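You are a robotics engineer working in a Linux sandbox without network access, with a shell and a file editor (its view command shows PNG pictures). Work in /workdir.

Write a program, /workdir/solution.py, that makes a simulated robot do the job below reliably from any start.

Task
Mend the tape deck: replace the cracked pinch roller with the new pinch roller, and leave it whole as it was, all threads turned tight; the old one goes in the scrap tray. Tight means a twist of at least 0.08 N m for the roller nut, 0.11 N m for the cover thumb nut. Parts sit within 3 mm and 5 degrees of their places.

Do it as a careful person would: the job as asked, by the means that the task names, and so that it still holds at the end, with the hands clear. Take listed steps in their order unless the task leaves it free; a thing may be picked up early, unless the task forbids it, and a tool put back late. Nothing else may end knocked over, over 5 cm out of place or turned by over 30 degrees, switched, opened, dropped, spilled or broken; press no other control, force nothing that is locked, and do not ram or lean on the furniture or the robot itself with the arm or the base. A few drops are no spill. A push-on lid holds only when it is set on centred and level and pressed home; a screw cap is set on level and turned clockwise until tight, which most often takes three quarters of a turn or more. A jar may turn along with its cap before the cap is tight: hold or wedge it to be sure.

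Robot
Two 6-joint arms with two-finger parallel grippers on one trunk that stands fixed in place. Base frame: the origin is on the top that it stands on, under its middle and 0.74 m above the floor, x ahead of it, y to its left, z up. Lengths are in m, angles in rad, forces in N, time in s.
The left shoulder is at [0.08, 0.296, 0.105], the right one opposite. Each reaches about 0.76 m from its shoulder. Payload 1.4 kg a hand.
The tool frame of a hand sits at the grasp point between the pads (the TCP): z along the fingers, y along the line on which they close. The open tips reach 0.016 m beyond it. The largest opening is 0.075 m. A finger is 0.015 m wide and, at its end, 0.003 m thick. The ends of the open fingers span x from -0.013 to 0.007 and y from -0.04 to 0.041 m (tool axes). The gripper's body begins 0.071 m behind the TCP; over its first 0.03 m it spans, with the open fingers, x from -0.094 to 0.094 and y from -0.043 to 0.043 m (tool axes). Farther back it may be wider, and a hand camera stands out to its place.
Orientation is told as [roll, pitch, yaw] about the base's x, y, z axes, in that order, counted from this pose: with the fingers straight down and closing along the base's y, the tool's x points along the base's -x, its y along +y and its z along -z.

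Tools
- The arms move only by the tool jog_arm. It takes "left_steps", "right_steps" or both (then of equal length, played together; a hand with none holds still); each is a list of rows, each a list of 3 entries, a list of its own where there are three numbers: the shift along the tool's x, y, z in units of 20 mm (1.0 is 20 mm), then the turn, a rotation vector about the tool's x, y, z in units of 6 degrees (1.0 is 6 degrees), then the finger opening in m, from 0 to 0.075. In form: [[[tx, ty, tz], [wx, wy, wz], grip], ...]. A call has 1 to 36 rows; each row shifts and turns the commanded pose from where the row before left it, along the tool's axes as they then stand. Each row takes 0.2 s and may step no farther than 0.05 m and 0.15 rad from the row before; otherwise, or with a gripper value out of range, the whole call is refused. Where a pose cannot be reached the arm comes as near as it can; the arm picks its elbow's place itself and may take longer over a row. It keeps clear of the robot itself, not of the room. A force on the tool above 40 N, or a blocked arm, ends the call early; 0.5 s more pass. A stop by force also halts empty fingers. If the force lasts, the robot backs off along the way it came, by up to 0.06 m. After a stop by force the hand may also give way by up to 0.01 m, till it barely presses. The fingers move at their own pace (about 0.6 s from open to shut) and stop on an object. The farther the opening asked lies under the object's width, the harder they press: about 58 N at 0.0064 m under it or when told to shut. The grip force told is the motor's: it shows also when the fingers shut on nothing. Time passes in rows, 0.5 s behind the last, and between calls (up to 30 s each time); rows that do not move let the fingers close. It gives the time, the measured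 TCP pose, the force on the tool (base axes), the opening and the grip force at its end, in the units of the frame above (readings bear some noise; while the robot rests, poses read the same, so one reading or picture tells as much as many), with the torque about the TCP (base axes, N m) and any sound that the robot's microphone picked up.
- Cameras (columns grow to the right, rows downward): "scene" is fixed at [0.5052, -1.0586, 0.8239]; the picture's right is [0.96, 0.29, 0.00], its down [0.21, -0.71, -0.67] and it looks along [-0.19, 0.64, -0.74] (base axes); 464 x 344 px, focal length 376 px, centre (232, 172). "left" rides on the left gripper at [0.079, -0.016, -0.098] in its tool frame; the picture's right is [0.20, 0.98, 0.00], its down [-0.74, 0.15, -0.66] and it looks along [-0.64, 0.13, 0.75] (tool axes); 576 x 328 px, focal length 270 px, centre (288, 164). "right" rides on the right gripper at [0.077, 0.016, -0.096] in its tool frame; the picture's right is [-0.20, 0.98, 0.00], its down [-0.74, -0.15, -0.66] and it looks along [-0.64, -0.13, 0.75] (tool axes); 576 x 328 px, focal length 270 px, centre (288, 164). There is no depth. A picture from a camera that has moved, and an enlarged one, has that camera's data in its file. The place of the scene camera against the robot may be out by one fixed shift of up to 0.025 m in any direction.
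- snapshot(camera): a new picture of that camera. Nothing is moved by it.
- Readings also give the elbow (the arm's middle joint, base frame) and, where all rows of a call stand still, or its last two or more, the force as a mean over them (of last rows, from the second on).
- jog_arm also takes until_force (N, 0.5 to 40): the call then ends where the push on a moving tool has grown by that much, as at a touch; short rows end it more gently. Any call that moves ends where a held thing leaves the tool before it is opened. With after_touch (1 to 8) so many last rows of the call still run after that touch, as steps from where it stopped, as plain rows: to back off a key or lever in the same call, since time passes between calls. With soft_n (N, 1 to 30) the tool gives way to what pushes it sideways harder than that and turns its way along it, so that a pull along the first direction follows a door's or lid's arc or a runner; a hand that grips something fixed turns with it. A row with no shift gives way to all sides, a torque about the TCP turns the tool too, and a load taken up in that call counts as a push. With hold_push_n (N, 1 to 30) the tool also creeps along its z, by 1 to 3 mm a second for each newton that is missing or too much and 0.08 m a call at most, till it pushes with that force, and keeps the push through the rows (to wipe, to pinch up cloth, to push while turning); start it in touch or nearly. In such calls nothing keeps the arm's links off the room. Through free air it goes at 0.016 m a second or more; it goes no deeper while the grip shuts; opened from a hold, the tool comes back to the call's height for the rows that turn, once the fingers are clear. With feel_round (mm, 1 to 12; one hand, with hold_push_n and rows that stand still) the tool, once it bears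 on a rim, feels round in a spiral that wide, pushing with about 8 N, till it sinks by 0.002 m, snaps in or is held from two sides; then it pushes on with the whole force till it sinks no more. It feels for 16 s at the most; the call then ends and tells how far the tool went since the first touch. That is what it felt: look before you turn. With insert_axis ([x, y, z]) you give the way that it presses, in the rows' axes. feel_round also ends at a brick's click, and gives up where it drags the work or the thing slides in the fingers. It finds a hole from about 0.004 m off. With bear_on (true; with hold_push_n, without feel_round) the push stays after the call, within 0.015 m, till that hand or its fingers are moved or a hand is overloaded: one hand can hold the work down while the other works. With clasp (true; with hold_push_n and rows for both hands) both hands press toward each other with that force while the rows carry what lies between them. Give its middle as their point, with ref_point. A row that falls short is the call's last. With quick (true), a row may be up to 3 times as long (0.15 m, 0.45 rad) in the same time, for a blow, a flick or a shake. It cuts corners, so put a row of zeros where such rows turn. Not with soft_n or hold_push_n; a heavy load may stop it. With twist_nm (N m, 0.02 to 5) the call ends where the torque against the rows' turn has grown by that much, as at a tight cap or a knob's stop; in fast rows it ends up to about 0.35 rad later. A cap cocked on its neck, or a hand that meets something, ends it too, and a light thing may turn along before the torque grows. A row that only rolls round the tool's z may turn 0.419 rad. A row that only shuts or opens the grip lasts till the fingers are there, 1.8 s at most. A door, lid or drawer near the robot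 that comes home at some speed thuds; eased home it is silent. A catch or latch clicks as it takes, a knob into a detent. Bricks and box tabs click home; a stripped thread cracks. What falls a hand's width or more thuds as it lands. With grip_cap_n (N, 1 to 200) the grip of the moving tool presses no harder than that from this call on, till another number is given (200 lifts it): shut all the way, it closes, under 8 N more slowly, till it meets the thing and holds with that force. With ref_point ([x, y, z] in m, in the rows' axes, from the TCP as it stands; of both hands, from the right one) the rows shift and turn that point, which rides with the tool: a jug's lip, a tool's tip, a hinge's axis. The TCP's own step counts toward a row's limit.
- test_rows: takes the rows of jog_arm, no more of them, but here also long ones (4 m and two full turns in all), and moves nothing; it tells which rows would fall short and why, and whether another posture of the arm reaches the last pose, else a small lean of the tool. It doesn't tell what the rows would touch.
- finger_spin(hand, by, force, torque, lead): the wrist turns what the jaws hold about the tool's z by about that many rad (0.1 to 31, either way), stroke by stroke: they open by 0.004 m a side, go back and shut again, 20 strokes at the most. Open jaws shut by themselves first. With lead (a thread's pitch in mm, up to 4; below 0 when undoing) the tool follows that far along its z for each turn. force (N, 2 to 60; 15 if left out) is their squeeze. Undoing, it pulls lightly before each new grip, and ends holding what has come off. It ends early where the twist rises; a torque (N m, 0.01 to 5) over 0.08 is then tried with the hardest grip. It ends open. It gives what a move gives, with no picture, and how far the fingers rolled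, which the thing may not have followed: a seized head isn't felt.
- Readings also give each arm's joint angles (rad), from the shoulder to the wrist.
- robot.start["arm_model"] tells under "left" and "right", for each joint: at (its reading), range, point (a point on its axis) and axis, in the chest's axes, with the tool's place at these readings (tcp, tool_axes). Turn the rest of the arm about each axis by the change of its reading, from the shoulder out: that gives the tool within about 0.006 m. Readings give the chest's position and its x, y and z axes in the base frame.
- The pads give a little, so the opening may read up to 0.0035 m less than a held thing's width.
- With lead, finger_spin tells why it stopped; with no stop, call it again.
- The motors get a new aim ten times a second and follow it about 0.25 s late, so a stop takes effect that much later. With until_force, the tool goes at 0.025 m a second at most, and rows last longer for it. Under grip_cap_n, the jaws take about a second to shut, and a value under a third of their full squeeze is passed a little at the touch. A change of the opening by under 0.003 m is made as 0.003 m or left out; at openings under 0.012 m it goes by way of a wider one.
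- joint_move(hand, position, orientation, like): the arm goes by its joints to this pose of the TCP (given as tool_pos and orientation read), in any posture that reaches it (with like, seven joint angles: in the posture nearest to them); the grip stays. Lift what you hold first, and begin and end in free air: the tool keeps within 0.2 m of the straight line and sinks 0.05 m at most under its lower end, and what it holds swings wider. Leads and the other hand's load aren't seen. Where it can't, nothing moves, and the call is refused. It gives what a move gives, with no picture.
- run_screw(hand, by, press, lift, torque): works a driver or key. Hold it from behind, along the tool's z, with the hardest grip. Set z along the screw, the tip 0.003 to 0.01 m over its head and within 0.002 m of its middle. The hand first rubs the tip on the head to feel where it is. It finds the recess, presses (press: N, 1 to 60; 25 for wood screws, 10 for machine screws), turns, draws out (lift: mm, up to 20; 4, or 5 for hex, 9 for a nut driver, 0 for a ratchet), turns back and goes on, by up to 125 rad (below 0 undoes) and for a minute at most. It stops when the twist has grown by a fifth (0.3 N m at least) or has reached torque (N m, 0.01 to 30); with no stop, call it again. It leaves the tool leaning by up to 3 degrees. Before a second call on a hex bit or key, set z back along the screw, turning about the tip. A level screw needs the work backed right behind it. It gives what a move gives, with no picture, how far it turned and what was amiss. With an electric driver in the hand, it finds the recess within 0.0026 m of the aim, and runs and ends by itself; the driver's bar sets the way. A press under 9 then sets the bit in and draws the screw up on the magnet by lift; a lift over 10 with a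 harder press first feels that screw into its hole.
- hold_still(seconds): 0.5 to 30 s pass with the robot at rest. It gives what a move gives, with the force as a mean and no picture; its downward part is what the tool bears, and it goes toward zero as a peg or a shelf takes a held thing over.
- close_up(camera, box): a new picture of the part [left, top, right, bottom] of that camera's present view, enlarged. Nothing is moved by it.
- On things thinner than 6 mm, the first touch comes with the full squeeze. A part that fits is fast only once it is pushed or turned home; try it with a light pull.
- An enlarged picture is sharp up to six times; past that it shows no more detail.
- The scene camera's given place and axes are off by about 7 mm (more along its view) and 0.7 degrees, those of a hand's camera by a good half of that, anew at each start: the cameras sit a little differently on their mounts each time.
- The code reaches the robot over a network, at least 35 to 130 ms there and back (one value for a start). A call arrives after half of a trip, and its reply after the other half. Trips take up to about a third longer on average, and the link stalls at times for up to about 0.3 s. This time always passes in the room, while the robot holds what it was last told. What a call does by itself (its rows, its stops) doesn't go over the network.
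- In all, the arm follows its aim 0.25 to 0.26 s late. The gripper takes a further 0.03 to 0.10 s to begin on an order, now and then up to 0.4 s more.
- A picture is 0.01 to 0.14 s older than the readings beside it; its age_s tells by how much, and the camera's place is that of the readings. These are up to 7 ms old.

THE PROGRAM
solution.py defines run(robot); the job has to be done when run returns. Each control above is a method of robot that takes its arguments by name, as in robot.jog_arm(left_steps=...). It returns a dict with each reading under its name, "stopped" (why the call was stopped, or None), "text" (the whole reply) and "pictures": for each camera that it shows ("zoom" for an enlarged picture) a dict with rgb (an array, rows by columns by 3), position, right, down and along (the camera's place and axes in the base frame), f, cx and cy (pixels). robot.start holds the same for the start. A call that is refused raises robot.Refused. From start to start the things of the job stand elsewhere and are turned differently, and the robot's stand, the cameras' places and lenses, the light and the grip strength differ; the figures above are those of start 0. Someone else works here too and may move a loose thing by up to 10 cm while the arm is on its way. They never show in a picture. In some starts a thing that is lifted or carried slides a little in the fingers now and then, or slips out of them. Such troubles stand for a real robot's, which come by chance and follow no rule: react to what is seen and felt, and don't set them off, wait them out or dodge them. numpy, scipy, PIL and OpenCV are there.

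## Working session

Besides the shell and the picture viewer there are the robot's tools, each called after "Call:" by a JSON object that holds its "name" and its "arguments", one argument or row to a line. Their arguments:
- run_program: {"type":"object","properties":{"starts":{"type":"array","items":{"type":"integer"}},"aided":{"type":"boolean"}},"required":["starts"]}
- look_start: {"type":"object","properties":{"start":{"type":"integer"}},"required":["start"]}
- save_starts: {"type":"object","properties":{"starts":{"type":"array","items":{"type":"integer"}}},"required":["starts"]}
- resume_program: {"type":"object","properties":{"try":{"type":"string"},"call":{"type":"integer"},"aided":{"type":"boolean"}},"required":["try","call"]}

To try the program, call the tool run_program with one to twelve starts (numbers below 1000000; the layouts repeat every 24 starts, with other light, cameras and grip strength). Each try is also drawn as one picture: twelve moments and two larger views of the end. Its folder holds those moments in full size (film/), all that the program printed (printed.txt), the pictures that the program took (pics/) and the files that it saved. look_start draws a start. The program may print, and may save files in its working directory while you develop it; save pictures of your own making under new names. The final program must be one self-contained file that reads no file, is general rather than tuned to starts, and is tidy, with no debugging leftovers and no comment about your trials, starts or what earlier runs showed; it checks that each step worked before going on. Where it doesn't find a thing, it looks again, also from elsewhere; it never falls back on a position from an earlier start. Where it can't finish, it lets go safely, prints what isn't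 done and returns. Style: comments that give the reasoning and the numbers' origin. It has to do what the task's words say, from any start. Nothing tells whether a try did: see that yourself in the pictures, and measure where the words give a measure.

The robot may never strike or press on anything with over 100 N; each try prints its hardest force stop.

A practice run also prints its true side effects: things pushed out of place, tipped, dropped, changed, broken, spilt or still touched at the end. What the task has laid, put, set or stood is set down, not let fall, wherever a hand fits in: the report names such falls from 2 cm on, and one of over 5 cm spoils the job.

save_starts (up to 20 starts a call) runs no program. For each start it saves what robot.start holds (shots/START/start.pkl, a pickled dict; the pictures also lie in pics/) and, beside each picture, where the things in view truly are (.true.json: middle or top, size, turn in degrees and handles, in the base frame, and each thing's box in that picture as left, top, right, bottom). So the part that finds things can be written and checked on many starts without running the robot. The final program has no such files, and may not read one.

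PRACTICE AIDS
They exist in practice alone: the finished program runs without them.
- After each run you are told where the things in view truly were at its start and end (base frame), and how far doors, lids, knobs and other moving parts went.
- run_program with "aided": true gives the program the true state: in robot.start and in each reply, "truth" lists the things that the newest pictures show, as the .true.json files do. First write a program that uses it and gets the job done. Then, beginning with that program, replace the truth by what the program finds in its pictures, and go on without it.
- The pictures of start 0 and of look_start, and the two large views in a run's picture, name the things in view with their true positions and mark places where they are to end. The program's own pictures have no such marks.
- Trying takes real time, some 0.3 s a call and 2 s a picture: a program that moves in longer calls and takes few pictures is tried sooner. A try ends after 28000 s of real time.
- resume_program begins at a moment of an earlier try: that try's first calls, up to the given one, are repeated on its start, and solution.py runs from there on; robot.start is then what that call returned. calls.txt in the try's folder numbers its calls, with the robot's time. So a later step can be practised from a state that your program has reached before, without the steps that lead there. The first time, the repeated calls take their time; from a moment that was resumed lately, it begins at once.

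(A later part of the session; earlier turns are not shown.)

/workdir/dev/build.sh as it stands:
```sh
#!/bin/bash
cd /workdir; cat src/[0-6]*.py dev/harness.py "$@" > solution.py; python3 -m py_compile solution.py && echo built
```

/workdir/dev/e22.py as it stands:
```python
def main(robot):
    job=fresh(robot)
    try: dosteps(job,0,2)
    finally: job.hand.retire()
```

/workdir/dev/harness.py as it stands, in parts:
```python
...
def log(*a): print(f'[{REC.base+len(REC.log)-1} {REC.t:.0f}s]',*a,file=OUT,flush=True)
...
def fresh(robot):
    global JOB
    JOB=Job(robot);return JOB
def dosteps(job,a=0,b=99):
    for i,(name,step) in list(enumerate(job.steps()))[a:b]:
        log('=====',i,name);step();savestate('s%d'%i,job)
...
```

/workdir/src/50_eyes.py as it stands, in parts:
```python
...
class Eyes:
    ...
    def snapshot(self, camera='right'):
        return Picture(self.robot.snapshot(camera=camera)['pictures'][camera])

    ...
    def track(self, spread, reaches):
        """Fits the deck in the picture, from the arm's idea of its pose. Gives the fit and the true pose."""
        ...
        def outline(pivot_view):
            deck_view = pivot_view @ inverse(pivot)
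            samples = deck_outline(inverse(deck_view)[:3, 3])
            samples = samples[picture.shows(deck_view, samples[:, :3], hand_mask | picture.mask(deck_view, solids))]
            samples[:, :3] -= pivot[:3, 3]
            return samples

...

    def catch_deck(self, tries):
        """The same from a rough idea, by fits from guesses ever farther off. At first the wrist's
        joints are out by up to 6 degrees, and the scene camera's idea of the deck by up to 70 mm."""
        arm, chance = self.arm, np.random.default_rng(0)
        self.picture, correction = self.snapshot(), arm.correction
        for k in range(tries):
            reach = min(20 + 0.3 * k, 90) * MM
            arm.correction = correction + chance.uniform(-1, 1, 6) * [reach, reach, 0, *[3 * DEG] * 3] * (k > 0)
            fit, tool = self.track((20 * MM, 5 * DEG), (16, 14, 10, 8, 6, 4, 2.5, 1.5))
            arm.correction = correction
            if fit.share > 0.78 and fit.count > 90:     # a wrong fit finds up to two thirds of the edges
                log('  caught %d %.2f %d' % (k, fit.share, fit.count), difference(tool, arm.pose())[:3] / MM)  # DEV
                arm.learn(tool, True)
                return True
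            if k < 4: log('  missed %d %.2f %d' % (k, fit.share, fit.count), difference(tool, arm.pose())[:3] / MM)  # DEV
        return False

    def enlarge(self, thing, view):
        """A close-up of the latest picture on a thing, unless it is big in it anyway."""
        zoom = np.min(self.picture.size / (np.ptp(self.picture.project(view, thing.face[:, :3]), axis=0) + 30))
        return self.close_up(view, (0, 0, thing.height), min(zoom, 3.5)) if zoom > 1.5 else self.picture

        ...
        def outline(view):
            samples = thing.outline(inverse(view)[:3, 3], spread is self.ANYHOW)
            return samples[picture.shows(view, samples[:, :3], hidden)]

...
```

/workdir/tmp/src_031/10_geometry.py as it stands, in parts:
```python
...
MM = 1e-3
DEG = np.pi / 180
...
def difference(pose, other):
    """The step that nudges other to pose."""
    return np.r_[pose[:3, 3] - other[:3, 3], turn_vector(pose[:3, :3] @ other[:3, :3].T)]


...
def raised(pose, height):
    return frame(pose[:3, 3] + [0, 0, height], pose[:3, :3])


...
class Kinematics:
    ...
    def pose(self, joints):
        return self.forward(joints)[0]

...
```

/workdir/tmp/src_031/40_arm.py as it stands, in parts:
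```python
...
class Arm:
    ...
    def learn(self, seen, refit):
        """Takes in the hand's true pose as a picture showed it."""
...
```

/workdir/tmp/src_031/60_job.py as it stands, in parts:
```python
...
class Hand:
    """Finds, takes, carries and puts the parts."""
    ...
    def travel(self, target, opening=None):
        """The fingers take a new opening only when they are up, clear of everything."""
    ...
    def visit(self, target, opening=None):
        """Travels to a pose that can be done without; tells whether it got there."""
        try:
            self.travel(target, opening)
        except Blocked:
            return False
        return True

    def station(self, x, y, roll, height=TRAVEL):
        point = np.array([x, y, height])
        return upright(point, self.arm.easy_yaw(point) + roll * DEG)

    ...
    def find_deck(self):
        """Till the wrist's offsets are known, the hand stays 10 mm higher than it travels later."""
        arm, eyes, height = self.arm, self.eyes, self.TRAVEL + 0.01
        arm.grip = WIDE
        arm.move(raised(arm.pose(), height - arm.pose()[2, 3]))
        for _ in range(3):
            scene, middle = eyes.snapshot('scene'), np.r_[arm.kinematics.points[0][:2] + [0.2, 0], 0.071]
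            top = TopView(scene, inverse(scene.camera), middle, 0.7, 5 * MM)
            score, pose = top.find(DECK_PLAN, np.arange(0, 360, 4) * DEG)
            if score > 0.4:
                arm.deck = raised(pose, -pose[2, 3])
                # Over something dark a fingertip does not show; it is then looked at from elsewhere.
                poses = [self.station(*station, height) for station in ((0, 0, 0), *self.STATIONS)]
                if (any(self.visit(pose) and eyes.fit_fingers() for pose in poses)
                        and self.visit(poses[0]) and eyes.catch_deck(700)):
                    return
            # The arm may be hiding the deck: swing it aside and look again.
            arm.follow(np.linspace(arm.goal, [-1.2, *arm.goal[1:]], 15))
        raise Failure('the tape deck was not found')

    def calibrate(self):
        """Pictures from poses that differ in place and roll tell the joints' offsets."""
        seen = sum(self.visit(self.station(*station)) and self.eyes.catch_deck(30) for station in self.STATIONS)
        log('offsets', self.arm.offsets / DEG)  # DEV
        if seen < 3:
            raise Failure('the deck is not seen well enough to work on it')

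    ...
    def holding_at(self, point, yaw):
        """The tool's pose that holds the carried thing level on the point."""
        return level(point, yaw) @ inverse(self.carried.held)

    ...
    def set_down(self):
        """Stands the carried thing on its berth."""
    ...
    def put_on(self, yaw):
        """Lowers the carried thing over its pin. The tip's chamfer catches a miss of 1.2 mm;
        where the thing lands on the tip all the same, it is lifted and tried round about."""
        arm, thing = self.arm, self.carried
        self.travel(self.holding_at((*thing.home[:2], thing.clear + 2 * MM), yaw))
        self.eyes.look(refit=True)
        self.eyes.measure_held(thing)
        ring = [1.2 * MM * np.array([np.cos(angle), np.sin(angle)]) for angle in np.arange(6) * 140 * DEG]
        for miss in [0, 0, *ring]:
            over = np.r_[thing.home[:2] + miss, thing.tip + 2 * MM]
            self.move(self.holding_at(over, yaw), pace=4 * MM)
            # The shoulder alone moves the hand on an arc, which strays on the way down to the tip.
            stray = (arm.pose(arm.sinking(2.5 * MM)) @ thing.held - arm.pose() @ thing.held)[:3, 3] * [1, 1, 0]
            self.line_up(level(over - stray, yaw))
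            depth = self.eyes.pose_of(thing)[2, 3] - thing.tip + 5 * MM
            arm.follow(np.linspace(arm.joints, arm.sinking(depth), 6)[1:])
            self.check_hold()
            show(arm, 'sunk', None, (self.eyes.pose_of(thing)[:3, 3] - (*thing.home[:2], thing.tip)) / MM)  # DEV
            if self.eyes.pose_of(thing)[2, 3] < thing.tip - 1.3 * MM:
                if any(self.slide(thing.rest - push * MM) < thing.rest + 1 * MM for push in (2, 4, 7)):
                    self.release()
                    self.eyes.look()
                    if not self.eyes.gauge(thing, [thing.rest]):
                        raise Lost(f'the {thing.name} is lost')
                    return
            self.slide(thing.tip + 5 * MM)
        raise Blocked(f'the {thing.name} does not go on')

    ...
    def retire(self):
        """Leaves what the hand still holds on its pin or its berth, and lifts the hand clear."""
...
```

```bash
cd /workdir && python3 - <<'E'
p='src/50_eyes.py';s=open(p).read()
a=s.index('    def catch_deck(self, tries):');b=s.index('    def enlarge(')
s=s[:a]+'''    def catch_deck(self, tries, least_count):
        """The same from a rough idea, by fits from guesses ever farther off. At first the wrist's
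        joints are out by up to 6 degrees, and the scene camera's idea of the deck by up to 70 mm."""
        arm, chance, share, seen = self.arm, np.random.default_rng(0), 0, None
        self.picture, correction = self.snapshot(), arm.correction
        for k in range(tries):
            reach = min(20 + 0.3 * k, 90) * MM
            arm.correction = correction + chance.uniform(-1, 1, 6) * [reach, reach, 0, *[3 * DEG] * 3] * (k > 0)
            fit, tool = self.track((20 * MM, 5 * DEG), (16, 14, 10, 8, 6, 4, 2.5, 1.5))
            arm.correction = correction
            if fit.share > share and fit.count > least_count:
                share, seen = fit.share, tool
            # A wrong fit finds up to two thirds of the edges, and one that is 3 mm out up to 0.8:
            # so for a while a better one is hoped for.
            if share > max(0.9 - 0.004 * k, 0.78):
                log('  caught %d %.2f %d' % (k, share, fit.count), difference(seen, arm.pose())[:3] / MM, (difference(seen, arm.pose())[3:] / DEG).round(1))  # DEV
                arm.learn(seen, True)
                return True
        log('  missed %.2f' % share)  # DEV
        return False

'''+s[b:]
open(p,'w').write(s)
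p='src/60_job.py';s=open(p).read()
s=s.replace("eyes.catch_deck(700)):","eyes.catch_deck(700, 90)):")
s=s.replace('''        """Pictures from poses that differ in place and roll tell the joints' offsets."""
        seen = sum(self.visit(self.station(*station)) and self.eyes.catch_deck(30) for station in self.STATIONS)
''','''        """Pictures from poses that differ in place and roll tell the joints' offsets. Rolled to the
        right, the camera sees only some 70 samples of the deck's outline."""
        seen = sum(self.visit(self.station(*station)) and self.eyes.catch_deck(40, 50) for station in self.STATIONS)
''')
old='''        arm, thing = self.arm, self.carried
        self.travel(self.holding_at((*thing.home[:2], thing.clear + 2 * MM), yaw))
'''
new='''        arm, thing, gripped = self.arm, self.carried, self.carried.held
        self.travel(self.holding_at((*thing.home[:2], thing.clear + 2 * MM), yaw))
'''
assert old in s;s=s.replace(old,new)
old='''        for miss in [0, 0, *ring]:
'''
new='''        for miss in [0, 0, *ring]:
            # One picture tells a ring's distance to 2 mm only, so one that has slid is set down and taken anew.
            if thing is not self.cover and np.linalg.norm(difference(thing.held, gripped)[:3]) > 2.5 * MM:
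                log('SLID', difference(thing.held, gripped)[:3] / MM)  # DEV
                return self.set_down()
'''
assert old in s;s=s.replace(old,new)
open(p,'w').write(s)
E
grep -n "def difference" -A6 src/10_geometry.py; dev/build.sh dev/e22.py
```

```text
86:def difference(pose, other):
87-    """The step that nudges other to pose."""
88-    return np.r_[pose[:3, 3] - other[:3, 3], turn_vector(pose[:3, :3] @ other[:3, :3].T)]
89-
90-
91-FINGERS_DOWN = np.diag([-1.0, 1.0, -1.0])
92-
built
```

Call:
{"name": "run_program", "arguments": {
  "starts": [111,200,202,206,212,213,214,215,216,217,218,219],
  "aided": true
}}

```text
start 111: the program ran to its end; ended at 29 s after 21 calls; force stops 0; side effects: none; picture: runs/035_start111/film.png
truly, at the start (base frame, m): new pinch roller middle [0.087, -0.086, 0.007], turned 1.0 degrees; head cover middle [0.298, -0.38, 0.09], turned -45.0 degrees; cover thumb nut middle [0.249, -0.331, 0.116], turned -45.0 degrees; cover thumb nut middle [0.348, -0.43, 0.116], turned -65.0 degrees; deck scrap top [0.502, -0.628, 0.004], turned -48.0 degrees; tape deck middle [0.361, -0.318, 0.062], turned -45.0 degrees; scrap tray middle [0.502, -0.628, 0.013], turned -48.0 degrees
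truly, at the end (base frame, m): new pinch roller middle [0.087, -0.086, 0.007], turned 1.0 degrees; head cover middle [0.298, -0.38, 0.09], turned -45.0 degrees; cover thumb nut middle [0.249, -0.331, 0.116], turned -45.0 degrees; cover thumb nut middle [0.348, -0.43, 0.116], turned -65.0 degrees; deck scrap top [0.502, -0.628, 0.004], turned -48.0 degrees; tape deck middle [0.361, -0.318, 0.062], turned -45.0 degrees; leaflet middle [0.587, -0.135, 0.133], turned -41.0 degrees; scrap tray middle [0.502, -0.628, 0.013], turned -48.0 degrees

start 200: the program ran to its end; ended at 28 s after 21 calls; force stops 0; side effects: none; picture: runs/035_start200/film.png
truly, at the start (base frame, m): new pinch roller middle [0.129, -0.156, 0.007], turned -18.0 degrees; head cover middle [0.297, -0.382, 0.09], turned -46.0 degrees; cover thumb nut middle [0.248, -0.332, 0.116], turned -46.0 degrees; cover thumb nut middle [0.346, -0.432, 0.117], turned 16.0 degrees; deck scrap top [0.465, -0.633, 0.004], turned -22.0 degrees; tape deck middle [0.36, -0.321, 0.062], turned -46.0 degrees; scrap tray middle [0.465, -0.633, 0.013], turned -22.0 degrees
truly, at the end (base frame, m): new pinch roller middle [0.129, -0.156, 0.007], turned -18.0 degrees; head cover middle [0.297, -0.382, 0.09], turned -46.0 degrees; cover thumb nut middle [0.248, -0.332, 0.116], turned -46.0 degrees; cover thumb nut middle [0.346, -0.432, 0.117], turned 16.0 degrees; deck scrap top [0.465, -0.633, 0.004], turned -22.0 degrees; tape deck middle [0.36, -0.321, 0.062], turned -46.0 degrees; leaflet middle [0.587, -0.147, 0.133], turned -40.0 degrees; scrap tray middle [0.465, -0.633, 0.013], turned -22.0 degrees

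start 202: the program ran to its end; ended at 27 s after 20 calls; force stops 0; side effects: none; picture: runs/035_start202/film.png
truly, at the start (base frame, m): new pinch roller middle [0.132, -0.087, 0.007], turned 5.0 degrees; head cover middle [0.298, -0.38, 0.09], turned -45.0 degrees; cover thumb nut middle [0.249, -0.331, 0.116], turned -45.0 degrees; cover thumb nut middle [0.348, -0.43, 0.116], turned -45.0 degrees; deck scrap top [0.567, -0.568, 0.004], turned -22.0 degrees; tape deck middle [0.361, -0.318, 0.062], turned -45.0 degrees; leaflet middle [0.521, -0.026, 0.133], turned -46.0 degrees; scrap tray middle [0.567, -0.568, 0.013], turned -22.0 degrees
truly, at the end (base frame, m): new pinch roller middle [0.132, -0.087, 0.007], turned 5.0 degrees; head cover middle [0.298, -0.38, 0.09], turned -45.0 degrees; cover thumb nut middle [0.249, -0.331, 0.116], turned -45.0 degrees; cover thumb nut middle [0.348, -0.43, 0.116], turned -45.0 degrees; deck scrap top [0.567, -0.568, 0.004], turned -22.0 degrees; tape deck middle [0.361, -0.318, 0.062], turned -45.0 degrees; leaflet middle [0.521, -0.026, 0.133], turned -46.0 degrees; scrap tray middle [0.567, -0.568, 0.013], turned -22.0 degrees

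start 206: the program ran to its end; ended at 28 s after 21 calls; force stops 0; side effects: none; picture: runs/035_start206/film.png
truly, at the start (base frame, m): new pinch roller middle [0.122, -0.165, 0.007], turned 150.0 degrees; head cover middle [0.298, -0.38, 0.09], turned -45.0 degrees; cover thumb nut middle [0.249, -0.331, 0.116], turned -45.0 degrees; cover thumb nut middle [0.348, -0.43, 0.116], turned -70.0 degrees; deck scrap top [0.521, -0.566, 0.004], turned -29.0 degrees; tape deck middle [0.361, -0.318, 0.062], turned -45.0 degrees; scrap tray middle [0.521, -0.566, 0.013], turned -29.0 degrees; leaflet middle [0.527, -0.09, 0.133], turned -40.0 degrees
truly, at the end (base frame, m): new pinch roller middle [0.122, -0.165, 0.007], turned 150.0 degrees; head cover middle [0.298, -0.38, 0.09], turned -45.0 degrees; cover thumb nut middle [0.249, -0.331, 0.116], turned -45.0 degrees; cover thumb nut middle [0.348, -0.43, 0.116], turned -70.0 degrees; deck scrap top [0.521, -0.566, 0.004], turned -29.0 degrees; tape deck middle [0.361, -0.318, 0.062], turned -45.0 degrees; leaflet middle [0.527, -0.09, 0.133], turned -40.0 degrees; scrap tray middle [0.521, -0.566, 0.013], turned -29.0 degrees

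start 212: the program ran to its end; ended at 24 s after 20 calls; force stops 0; side effects: none; picture: runs/035_start212/film.png
truly, at the start (base frame, m): new pinch roller middle [0.063, -0.047, 0.007], turned -149.0 degrees; head cover middle [0.298, -0.38, 0.09], turned -45.0 degrees; cover thumb nut middle [0.249, -0.331, 0.116], turned -45.0 degrees; cover thumb nut middle [0.348, -0.43, 0.116], turned -65.0 degrees; deck scrap top [0.631, -0.566, 0.004], turned -55.0 degrees; tape deck middle [0.361, -0.318, 0.062], turned -45.0 degrees
truly, at the end (base frame, m): new pinch roller middle [0.063, -0.047, 0.007], turned -149.0 degrees; head cover middle [0.298, -0.38, 0.09], turned -45.0 degrees; cover thumb nut middle [0.249, -0.331, 0.116], turned -45.0 degrees; cover thumb nut middle [0.348, -0.43, 0.116], turned -65.0 degrees; deck scrap top [0.631, -0.566, 0.004], turned -55.0 degrees; tape deck middle [0.361, -0.318, 0.062], turned -45.0 degrees; leaflet middle [0.6, -0.128, 0.133], turned -59.0 degrees; scrap tray middle [0.631, -0.566, 0.013], turned -55.0 degrees

start 213: the program ran to its end; ended at 25 s after 20 calls; force stops 0; side effects: none; picture: runs/035_start213/film.png
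truly, at the start (base frame, m): new pinch roller middle [0.191, -0.069, 0.007], turned -50.0 degrees; head cover middle [0.298, -0.38, 0.09], turned -45.0 degrees; cover thumb nut middle [0.249, -0.331, 0.116], turned -45.0 degrees; cover thumb nut middle [0.348, -0.43, 0.116], turned -45.0 degrees; deck scrap top [0.585, -0.519, 0.004], turned -60.0 degrees; tape deck middle [0.361, -0.318, 0.062], turned -45.0 degrees; leaflet middle [0.505, -0.052, 0.133], turned -50.0 degrees; scrap tray middle [0.585, -0.519, 0.013], turned -60.0 degrees
truly, at the end (base frame, m): new pinch roller middle [0.191, -0.069, 0.007], turned -50.0 degrees; head cover middle [0.298, -0.38, 0.09], turned -45.0 degrees; cover thumb nut middle [0.249, -0.331, 0.116], turned -45.0 degrees; cover thumb nut middle [0.348, -0.43, 0.116], turned -45.0 degrees; deck scrap top [0.585, -0.519, 0.004], turned -60.0 degrees; tape deck middle [0.361, -0.318, 0.062], turned -45.0 degrees; leaflet middle [0.505, -0.052, 0.133], turned -50.0 degrees; scrap tray middle [0.585, -0.519, 0.013], turned -60.0 degrees

start 214: the program ran to its end; ended at 31 s after 20 calls; force stops 0; side effects: none; picture: runs/035_start214/film.png
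truly, at the start (base frame, m): head cover middle [0.297, -0.382, 0.09], turned -46.0 degrees; cover thumb nut middle [0.248, -0.332, 0.116], turned -46.0 degrees; cover thumb nut middle [0.346, -0.432, 0.117], turned 60.0 degrees; deck scrap top [0.584, -0.528, 0.004], turned -12.0 degrees; tape deck middle [0.36, -0.321, 0.062], turned -46.0 degrees; scrap tray middle [0.584, -0.528, 0.013], turned -12.0 degrees
truly, at the end (base frame, m): head cover middle [0.297, -0.382, 0.09], turned -46.0 degrees; cover thumb nut middle [0.248, -0.332, 0.116], turned -46.0 degrees; cover thumb nut middle [0.346, -0.432, 0.117], turned 60.0 degrees; deck scrap top [0.584, -0.528, 0.004], turned -12.0 degrees; tape deck middle [0.36, -0.321, 0.062], turned -46.0 degrees; leaflet middle [0.609, -0.132, 0.133], turned -47.0 degrees; scrap tray middle [0.584, -0.528, 0.013], turned -12.0 degrees

start 215: the program ran to its end; ended at 26 s after 21 calls; force stops 0; side effects: none; picture: runs/035_start215/film.png
truly, at the start (base frame, m): head cover middle [0.298, -0.381, 0.09], turned -45.0 degrees; cover thumb nut middle [0.249, -0.331, 0.116], turned -45.0 degrees; cover thumb nut middle [0.348, -0.43, 0.116], turned -60.0 degrees; deck scrap top [0.556, -0.551, 0.004], turned -36.0 degrees; tape deck middle [0.36, -0.319, 0.062], turned -45.0 degrees; scrap tray middle [0.556, -0.551, 0.013], turned -36.0 degrees
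truly, at the end (base frame, m): head cover middle [0.298, -0.381, 0.09], turned -45.0 degrees; cover thumb nut middle [0.249, -0.331, 0.116], turned -45.0 degrees; cover thumb nut middle [0.348, -0.43, 0.116], turned -60.0 degrees; deck scrap top [0.556, -0.551, 0.004], turned -36.0 degrees; tape deck middle [0.36, -0.319, 0.062], turned -45.0 degrees; leaflet middle [0.624, -0.196, 0.133], turned -41.0 degrees; scrap tray middle [0.556, -0.551, 0.013], turned -36.0 degrees

start 216: the program ran to its end; ended at 25 s after 19 calls; force stops 0; side effects: none; picture: runs/035_start216/film.png
truly, at the start (base frame, m): new pinch roller middle [0.117, -0.137, 0.007], turned -136.0 degrees; head cover middle [0.298, -0.381, 0.09], turned -45.0 degrees; cover thumb nut middle [0.249, -0.331, 0.116], turned -45.0 degrees; cover thumb nut middle [0.347, -0.43, 0.116], turned -68.0 degrees; deck scrap top [0.442, -0.64, 0.004], turned -82.0 degrees; tape deck middle [0.36, -0.318, 0.062], turned -45.0 degrees; scrap tray middle [0.442, -0.64, 0.013], turned -82.0 degrees; leaflet middle [0.55, -0.099, 0.133], turned -43.0 degrees
truly, at the end (base frame, m): new pinch roller middle [0.117, -0.137, 0.007], turned -136.0 degrees; head cover middle [0.298, -0.381, 0.09], turned -45.0 degrees; cover thumb nut middle [0.249, -0.331, 0.116], turned -45.0 degrees; cover thumb nut middle [0.347, -0.43, 0.116], turned -68.0 degrees; deck scrap top [0.442, -0.64, 0.004], turned -82.0 degrees; tape deck middle [0.36, -0.318, 0.062], turned -45.0 degrees; leaflet middle [0.55, -0.099, 0.133], turned -43.0 degrees; scrap tray middle [0.442, -0.64, 0.013], turned -82.0 degrees

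start 217: the program ran to its end; ended at 36 s after 24 calls; force stops 0; side effects: none; picture: runs/035_start217/film.png
truly, at the start (base frame, m): new pinch roller middle [0.157, -0.18, 0.007], turned -26.0 degrees; head cover middle [0.298, -0.38, 0.09], turned -45.0 degrees; cover thumb nut middle [0.249, -0.331, 0.116], turned -45.0 degrees; cover thumb nut middle [0.348, -0.43, 0.117], turned -16.0 degrees; deck scrap top [0.493, -0.567, 0.004], turned -54.0 degrees; tape deck middle [0.361, -0.318, 0.062], turned -45.0 degrees; scrap tray middle [0.493, -0.567, 0.013], turned -54.0 degrees
truly, at the end (base frame, m): new pinch roller middle [0.157, -0.18, 0.007], turned -26.0 degrees; head cover middle [0.298, -0.38, 0.09], turned -45.0 degrees; cover thumb nut middle [0.249, -0.331, 0.116], turned -45.0 degrees; cover thumb nut middle [0.348, -0.43, 0.117], turned -16.0 degrees; deck scrap top [0.493, -0.567, 0.004], turned -54.0 degrees; tape deck middle [0.361, -0.318, 0.062], turned -45.0 degrees; leaflet middle [0.633, -0.158, 0.133], turned -51.0 degrees; scrap tray middle [0.493, -0.567, 0.013], turned -54.0 degrees

start 218: the program ran to its end; ended at 24 s after 19 calls; force stops 0; side effects: none; picture: runs/035_start218/film.png
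truly, at the start (base frame, m): new pinch roller middle [0.159, -0.162, 0.007], turned -79.0 degrees; head cover middle [0.298, -0.38, 0.09], turned -45.0 degrees; cover thumb nut middle [0.249, -0.331, 0.116], turned -45.0 degrees; cover thumb nut middle [0.348, -0.43, 0.116], turned -61.0 degrees; deck scrap top [0.488, -0.604, 0.004], turned -54.0 degrees; tape deck middle [0.361, -0.318, 0.062], turned -45.0 degrees; scrap tray middle [0.488, -0.604, 0.013], turned -54.0 degrees; leaflet middle [0.557, -0.086, 0.133], turned -52.0 degrees
truly, at the end (base frame, m): new pinch roller middle [0.159, -0.162, 0.007], turned -79.0 degrees; head cover middle [0.298, -0.38, 0.09], turned -45.0 degrees; cover thumb nut middle [0.249, -0.331, 0.116], turned -45.0 degrees; cover thumb nut middle [0.348, -0.43, 0.116], turned -61.0 degrees; deck scrap top [0.488, -0.604, 0.004], turned -54.0 degrees; tape deck middle [0.361, -0.318, 0.062], turned -45.0 degrees; leaflet middle [0.557, -0.086, 0.133], turned -52.0 degrees; scrap tray middle [0.488, -0.604, 0.013], turned -54.0 degrees

start 219: the program ran to its end; ended at 25 s after 20 calls; force stops 0; side effects: none; picture: runs/035_start219/film.png
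truly, at the start (base frame, m): new pinch roller middle [0.228, -0.086, 0.007], turned -89.0 degrees; head cover middle [0.298, -0.38, 0.09], turned -45.0 degrees; cover thumb nut middle [0.249, -0.331, 0.116], turned -45.0 degrees; cover thumb nut middle [0.348, -0.43, 0.116], turned -63.0 degrees; deck scrap top [0.586, -0.521, 0.004], turned -68.0 degrees; tape deck middle [0.361, -0.318, 0.062], turned -45.0 degrees; scrap tray middle [0.586, -0.521, 0.013], turned -68.0 degrees
truly, at the end (base frame, m): new pinch roller middle [0.228, -0.086, 0.007], turned -89.0 degrees; head cover middle [0.298, -0.38, 0.09], turned -45.0 degrees; cover thumb nut middle [0.249, -0.331, 0.116], turned -45.0 degrees; cover thumb nut middle [0.348, -0.43, 0.116], turned -63.0 degrees; deck scrap top [0.586, -0.521, 0.004], turned -68.0 degrees; tape deck middle [0.361, -0.318, 0.062], turned -45.0 degrees; leaflet middle [0.652, -0.186, 0.133], turned -40.0 degrees; scrap tray middle [0.586, -0.521, 0.013], turned -68.0 degrees
```

```bash
cd /workdir && for d in runs/035*; do echo "${d: -3}: $(grep -E 'caught|missed|offsets' $d/trace.txt | sed -E 's/^\[[^]]*\] +//; s/caught //; s/ +/ /g; s/\] \[[^]]*\]/]/' | tr '\n' '|')"; done; grep -h -E "fingers|MISS|!!" runs/035_start217/trace.txt | cut -c1-200
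```

```text
111: 4 0.89 157 [ -3.6 -12.4 0.9]|0 0.95 81 [-0.1 -2.3 2.2]|0 0.94 239 [ 2.1 0.6 -2. ]|0 0.97 192 [-0.5 0. 0.1]|0 0.99 78 [ 0.1 -2.2 1.1]|missed 0.72|offsets [ 0. 0.2 0. 0.5 -1.6 0.3]|
200: 15 0.94 157 [ 4.1 24.2 1.4]|0 0.93 62 [-0.6 -0.8 1.5]|0 0.96 214 [ 0.6 -0.5 -1.8]|0 0.99 144 [-0.1 1.8 -0.3]|0 0.93 69 [ 0.6 -2. 1.4]|0 1.00 121 [ 0.2 -0.2 -0.8]|offsets [ 0. 0. 0.1 -0.5 -2.8 0.1]|
202: 13 0.85 140 [-4.9 -0.1 0.4]|0 0.96 76 [ 1.3 -3.1 1. ]|0 0.92 195 [ 1.1 1.5 -0.7]|0 0.93 172 [-1. 1.9 0.5]|0 0.94 73 [-0.1 -2.3 0.5]|3 0.89 124 [0.5 1. 0.4]|offsets [ 0. 0.2 0.1 -1.6 0.7 3. ]|
206: 0 0.95 150 [-19.6 0.3 1. ]|0 0.94 80 [-1.7 -2.1 1.6]|0 0.95 206 [ 1.3 1.5 -1.1]|0 0.93 153 [-0.1 0.4 0.2]|0 0.93 76 [-0.2 -1.8 0.8]|missed 0.67|offsets [ 0. 0.2 0. -2.6 -0.5 -3.4]|
212: 1 0.90 74 [-4.1 -7.3 0.8]|0 0.98 81 [-0.5 -0.4 0.8]|0 0.96 210 [ 1.2 1.7 -1. ]|0 0.99 180 [-0.6 1.6 0.6]|0 1.00 83 [-0.1 -2.1 1. ]|0 0.99 132 [1.2 0. 0. ]|offsets [ 0. 0.1 0.1 1.2 -0.5 -0.7]|
213: 12 0.91 148 [ 1.5 20.4 0.5]|0 0.99 90 [-0.9 -1.9 0.4]|0 0.93 220 [ 0.6 2.6 -0.6]|0 0.95 187 [-0.7 2.1 0.3]|15 0.84 46 [-0.5 -1.6 0.8]|0 0.96 136 [ 1.4 0.3 -0. ]|offsets [ 0. 0.2 -0. -1.1 1.5 -1.5]|
214: 83 0.91 149 [-16.6 34.9 -0.2]|0 0.96 81 [-3.4 0.4 0.3]|0 0.92 207 [ 0.9 -0.2 -1.2]|0 0.97 185 [-0.5 1.8 0.4]|4 0.89 77 [-0.1 -2.2 1.1]|0 0.92 133 [0.4 0.9 0.3]|offsets [ 0. -0.2 0.1 -1.4 1.2 -1.8]|
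215: 11 0.91 189 [-40.6 17.1 0.2]|0 0.99 81 [ 1.2 -1. 1.5]|0 0.95 233 [-2.6 -0.6 -1.5]|0 0.96 188 [-0.3 3.3 0.2]|3 0.89 73 [-0.3 -2. 1. ]|0 0.95 138 [0.4 0.6 0.1]|offsets [ 0. -0.1 0.1 -1.3 -1.1 3.1]|
216: 8 0.88 148 [-14.2 -2.5 0.9]|0 0.95 106 [ 0.3 -2.6 0.1]|0 0.96 236 [ 0.8 1.8 -0.2]|0 0.99 202 [-0.6 0.8 0.2]|0 0.93 84 [-0.3 -1.6 0.6]|4 0.96 139 [ 1.9 -0.3 0.4]|offsets [ 0. -0. 0.1 1.3 -0.8 1.1]|
217: 133 0.94 159 [12.6 46.7 0.9]|0 0.93 82 [-2.3 -1.9 1.8]|0 0.94 220 [ 0.4 0.4 -2. ]|0 0.97 171 [-0.7 0.8 0.4]|0 0.99 87 [ 0.3 -2.2 1.3]|2 0.90 82 [ 0.4 0.2 -0. ]|offsets [ 0. 0.1 -0. -3.5 -1.7 -4.6]|
218: 2 0.90 128 [-10.3 -18. 0.6]|0 0.97 68 [-0.7 -2.3 -0.6]|0 0.96 198 [ 1.8 0.4 -1.2]|0 0.92 156 [-1. 1.2 -0.3]|0 0.94 74 [-0.6 -1.1 0.5]|0 0.98 134 [ 2.2 -0.8 1.1]|offsets [ 0. 0. -0.1 1.4 3.3 0.2]|
219: 4 0.89 157 [-12.6 -5.4 0.6]|0 0.97 93 [ 0.2 -2.3 0.9]|0 0.94 239 [ 0.9 1.4 -0.7]|0 0.97 200 [-0.7 1.9 0.6]|6 0.88 57 [-0.6 -1.7 0.4]|0 0.94 136 [ 0.9 -0.2 0.3]|offsets [ 0. -0.1 -0. -0.8 -0.3 1.9]|
[5 6s] fingers 0.68 [  82.8   15.6 -103.5]
[8 9s] fingers 0.79 [  82.5   16.  -103.4]
```

```bash
cd /workdir && cat dev/e11.py; cat > dev/e23.py <<'E'
def main(robot):
    job=fresh(robot)
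    pick=int(abs(robot.start['right_tool_pos'][0])*1e4)%5
    parts=[job.new_roller,job.spacer,job.roller_nut,job.left_nut,job.right_nut]
    todo={parts[pick].name,parts[(pick+2)%5].name}
    orig=Hand.put_on
    def put_on(s,yaw):
        t=s.carried
        if t.name in todo:
            todo.remove(t.name);log('INJECT',t.name);t.held=raised(t.held,-4*MM)
        return orig(s,yaw)
    Hand.put_on=put_on
    try:
        dosteps(job);print('done')
    finally: job.hand.retire()
E
dev/build.sh dev/e23.py; cat tmp/t37.sh
```

```text
def main(robot):
    job=fresh(robot)
    try: dosteps(job)
    finally: job.hand.retire()
built
# t37.sh run starts... : drop summary
r=$1; shift
for s in "$@"; do echo == $s; grep -E "DROP|RECOVERED|FAILED|^<run_path>|^[A-Za-z]*Error" runs/${r}_start$s/trace.txt | sed -E "s/<run_path>\.//; s/\('[a-z ]*', //g; s/\.0//g" | cut -c1-150 | uniq -c | sed -E 's/^ *1 //'; done
```

Call:
{"name": "run_program", "arguments": {
  "starts": [111,114,217,220,221,222,223,224],
  "aided": true
}}

```text
start 111: the program ran to its end; ended at 1222 s after 796 calls; force stops 0; side effects: none; picture: runs/036_start111/film.png
truly, at the start (base frame, m): new pinch roller middle [0.087, -0.086, 0.007], turned 1.0 degrees; head cover middle [0.298, -0.38, 0.09], turned -45.0 degrees; cover thumb nut middle [0.249, -0.331, 0.116], turned -45.0 degrees; cover thumb nut middle [0.348, -0.43, 0.116], turned -65.0 degrees; deck scrap top [0.502, -0.628, 0.004], turned -48.0 degrees; tape deck middle [0.361, -0.318, 0.062], turned -45.0 degrees; scrap tray middle [0.502, -0.628, 0.013], turned -48.0 degrees
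truly, at the end (base frame, m): new pinch roller middle [0.31, -0.398, 0.08], turned -19.0 degrees; nylon spacer middle [0.309, -0.397, 0.09], turned -45.0 degrees; head cover middle [0.434, -0.341, 0.092], turned 50.0 degrees; roller nut middle [0.31, -0.398, 0.099], turned -130.0 degrees; cover thumb nut middle [0.296, -0.288, 0.075], turned 3.0 degrees; cracked pinch roller middle [0.497, -0.632, 0.011], turned -15.0 degrees; deck scrap top [0.501, -0.628, 0.004], turned -48.0 degrees; tape deck middle [0.361, -0.318, 0.062], turned -45.0 degrees; leaflet middle [0.587, -0.135, 0.133], turned -41.0 degrees; scrap tray middle [0.501, -0.628, 0.013], turned -48.0 degrees
EXC <run_path>.Failure: the hand is blocked

start 114: the program ran to its end; ended at 1171 s after 809 calls; force stops 0; side effects: none; picture: runs/036_start114/film.png
truly, at the start (base frame, m): new pinch roller middle [0.241, -0.08, 0.007], turned 98.0 degrees; head cover middle [0.298, -0.38, 0.09], turned -45.0 degrees; cover thumb nut middle [0.249, -0.331, 0.116], turned -45.0 degrees; cover thumb nut middle [0.348, -0.43, 0.116], turned -45.0 degrees; deck scrap top [0.614, -0.542, 0.004], turned -39.0 degrees; tape deck middle [0.361, -0.318, 0.062], turned -45.0 degrees
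truly, at the end (base frame, m): head cover middle [0.297, -0.38, 0.09], turned -45.0 degrees; cover thumb nut middle [0.249, -0.331, 0.121], turned -14.0 degrees; cover thumb nut middle [0.389, -0.381, 0.075], turned -70.0 degrees; cracked pinch roller middle [0.613, -0.547, 0.011], turned 4.0 degrees; deck scrap top [0.611, -0.544, 0.004], turned -39.0 degrees; tape deck middle [0.361, -0.318, 0.062], turned -45.0 degrees; leaflet middle [0.664, -0.152, 0.133], turned -46.0 degrees
EXC <run_path>.Failure: the left thumb nut does not run down its thread

start 217: the program ran to its end; ended at 1322 s after 777 calls; force stops 0; side effects: none; picture: runs/036_start217/film.png
truly, at the start (base frame, m): new pinch roller middle [0.157, -0.18, 0.007], turned -26.0 degrees; head cover middle [0.298, -0.38, 0.09], turned -45.0 degrees; cover thumb nut middle [0.249, -0.331, 0.116], turned -45.0 degrees; cover thumb nut middle [0.348, -0.43, 0.117], turned -16.0 degrees; deck scrap top [0.493, -0.567, 0.004], turned -54.0 degrees; tape deck middle [0.361, -0.318, 0.062], turned -45.0 degrees; scrap tray middle [0.493, -0.567, 0.013], turned -54.0 degrees
truly, at the end (base frame, m): head cover middle [0.299, -0.381, 0.089], turned -45.0 degrees; cover thumb nut middle [0.249, -0.331, 0.116], turned -38.0 degrees; cover thumb nut middle [0.348, -0.43, 0.116], turned -142.0 degrees; cracked pinch roller middle [0.488, -0.569, 0.011], turned 128.0 degrees; deck scrap top [0.493, -0.567, 0.004], turned -54.0 degrees; tape deck middle [0.361, -0.318, 0.062], turned -45.0 degrees; scrap tray middle [0.493, -0.567, 0.013], turned -54.0 degrees; leaflet middle [0.633, -0.158, 0.133], turned -51.0 degrees
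done

start 220: the program ran to its end; ended at 1267 s after 778 calls; force stops 0; side effects: none; picture: runs/036_start220/film.png
truly, at the start (base frame, m): new pinch roller middle [0.172, -0.109, 0.007], turned -103.0 degrees; head cover middle [0.297, -0.382, 0.09], turned -45.0 degrees; cover thumb nut middle [0.248, -0.332, 0.116], turned -45.0 degrees; cover thumb nut middle [0.346, -0.432, 0.117], turned 74.0 degrees; deck scrap top [0.571, -0.492, 0.004], turned -47.0 degrees; tape deck middle [0.36, -0.321, 0.062], turned -45.0 degrees; scrap tray middle [0.571, -0.492, 0.013], turned -47.0 degrees
truly, at the end (base frame, m): head cover middle [0.297, -0.383, 0.089], turned -46.0 degrees; cover thumb nut middle [0.248, -0.332, 0.116], turned -34.0 degrees; cover thumb nut middle [0.346, -0.432, 0.116], turned 20.0 degrees; cracked pinch roller middle [0.558, -0.497, 0.011], turned 137.0 degrees; deck scrap top [0.571, -0.491, 0.004], turned -47.0 degrees; tape deck middle [0.36, -0.321, 0.062], turned -46.0 degrees; scrap tray middle [0.571, -0.491, 0.013], turned -47.0 degrees; leaflet middle [0.558, -0.144, 0.133], turned -45.0 degrees
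done

start 221: the program ran to its end; ended at 1285 s after 748 calls; force stops 0; side effects: none; picture: runs/036_start221/film.png
truly, at the start (base frame, m): new pinch roller middle [0.121, -0.14, 0.007], turned 118.0 degrees; head cover middle [0.298, -0.38, 0.09], turned -45.0 degrees; cover thumb nut middle [0.249, -0.331, 0.116], turned -45.0 degrees; cover thumb nut middle [0.348, -0.43, 0.116], turned -45.0 degrees; deck scrap top [0.616, -0.512, 0.004], turned -69.0 degrees; tape deck middle [0.361, -0.318, 0.062], turned -45.0 degrees; leaflet middle [0.556, -0.095, 0.133], turned -43.0 degrees
truly, at the end (base frame, m): head cover middle [0.298, -0.379, 0.089], turned -45.0 degrees; cover thumb nut middle [0.249, -0.331, 0.116], turned -29.0 degrees; cover thumb nut middle [0.348, -0.43, 0.116], turned -99.0 degrees; cracked pinch roller middle [0.612, -0.512, 0.011], turned 133.0 degrees; deck scrap top [0.612, -0.507, 0.004], turned -70.0 degrees; tape deck middle [0.361, -0.318, 0.062], turned -45.0 degrees; scrap tray middle [0.612, -0.507, 0.013], turned -70.0 degrees; leaflet middle [0.556, -0.095, 0.133], turned -43.0 degrees
done

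start 222: the program ran to its end; ended at 1272 s after 810 calls; force stops 0; side effects: none; picture: runs/036_start222/film.png
truly, at the start (base frame, m): new pinch roller middle [0.258, -0.114, 0.007], turned -122.0 degrees; head cover middle [0.298, -0.38, 0.09], turned -45.0 degrees; cover thumb nut middle [0.249, -0.331, 0.116], turned -45.0 degrees; cover thumb nut middle [0.348, -0.43, 0.116], turned -45.0 degrees; deck scrap top [0.511, -0.561, 0.004], turned -25.0 degrees; tape deck middle [0.361, -0.318, 0.062], turned -45.0 degrees; leaflet middle [0.514, -0.026, 0.133], turned -51.0 degrees; scrap tray middle [0.511, -0.561, 0.013], turned -25.0 degrees
truly, at the end (base frame, m): head cover middle [0.298, -0.381, 0.089], turned -45.0 degrees; cover thumb nut middle [0.348, -0.43, 0.116], turned -131.0 degrees; cracked pinch roller middle [0.505, -0.56, 0.011], turned 130.0 degrees; deck scrap top [0.511, -0.561, 0.004], turned -25.0 degrees; tape deck middle [0.361, -0.318, 0.062], turned -45.0 degrees; scrap tray middle [0.511, -0.561, 0.013], turned -25.0 degrees; leaflet middle [0.514, -0.026, 0.133], turned -51.0 degrees
done

start 223: the program ran to its end; ended at 1576 s after 985 calls; force stops 0; side effects: none; picture: runs/036_start223/film.png
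truly, at the start (base frame, m): new pinch roller middle [0.212, -0.037, 0.007], turned 164.0 degrees; head cover middle [0.298, -0.381, 0.089], turned -45.0 degrees; cover thumb nut middle [0.249, -0.331, 0.116], turned -45.0 degrees; cover thumb nut middle [0.347, -0.43, 0.116], turned -72.0 degrees; deck scrap top [0.633, -0.484, 0.004], turned -83.0 degrees; tape deck middle [0.36, -0.319, 0.062], turned -45.0 degrees
truly, at the end (base frame, m): head cover middle [0.297, -0.38, 0.089], turned -45.0 degrees; cover thumb nut middle [0.249, -0.331, 0.116], turned 142.0 degrees; cover thumb nut middle [0.347, -0.43, 0.116], turned 165.0 degrees; cracked pinch roller middle [0.625, -0.483, 0.011], turned 131.0 degrees; deck scrap top [0.629, -0.48, 0.004], turned -84.0 degrees; tape deck middle [0.36, -0.319, 0.062], turned -45.0 degrees; scrap tray middle [0.629, -0.48, 0.013], turned -84.0 degrees; leaflet middle [0.595, -0.113, 0.133], turned -37.0 degrees
done

start 224: the program ran to its end; ended at 1288 s after 774 calls; force stops 0; side effects: none; picture: runs/036_start224/film.png
truly, at the start (base frame, m): new pinch roller middle [0.129, -0.156, 0.007], turned -18.0 degrees; head cover middle [0.298, -0.38, 0.09], turned -45.0 degrees; cover thumb nut middle [0.249, -0.331, 0.116], turned -45.0 degrees; cover thumb nut middle [0.348, -0.43, 0.116], turned -53.0 degrees; deck scrap top [0.465, -0.633, 0.004], turned -22.0 degrees; tape deck middle [0.361, -0.318, 0.062], turned -45.0 degrees; scrap tray middle [0.465, -0.633, 0.013], turned -22.0 degrees
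truly, at the end (base frame, m): head cover middle [0.298, -0.38, 0.089], turned -45.0 degrees; cover thumb nut middle [0.249, -0.331, 0.116], turned -91.0 degrees; cover thumb nut middle [0.348, -0.43, 0.116], turned -105.0 degrees; cracked pinch roller middle [0.46, -0.629, 0.011], turned -20.0 degrees; deck scrap top [0.465, -0.633, 0.004], turned -22.0 degrees; tape deck middle [0.361, -0.318, 0.062], turned -45.0 degrees; scrap tray middle [0.465, -0.633, 0.013], turned -22.0 degrees; leaflet middle [0.587, -0.147, 0.133], turned -40.0 degrees
done
```

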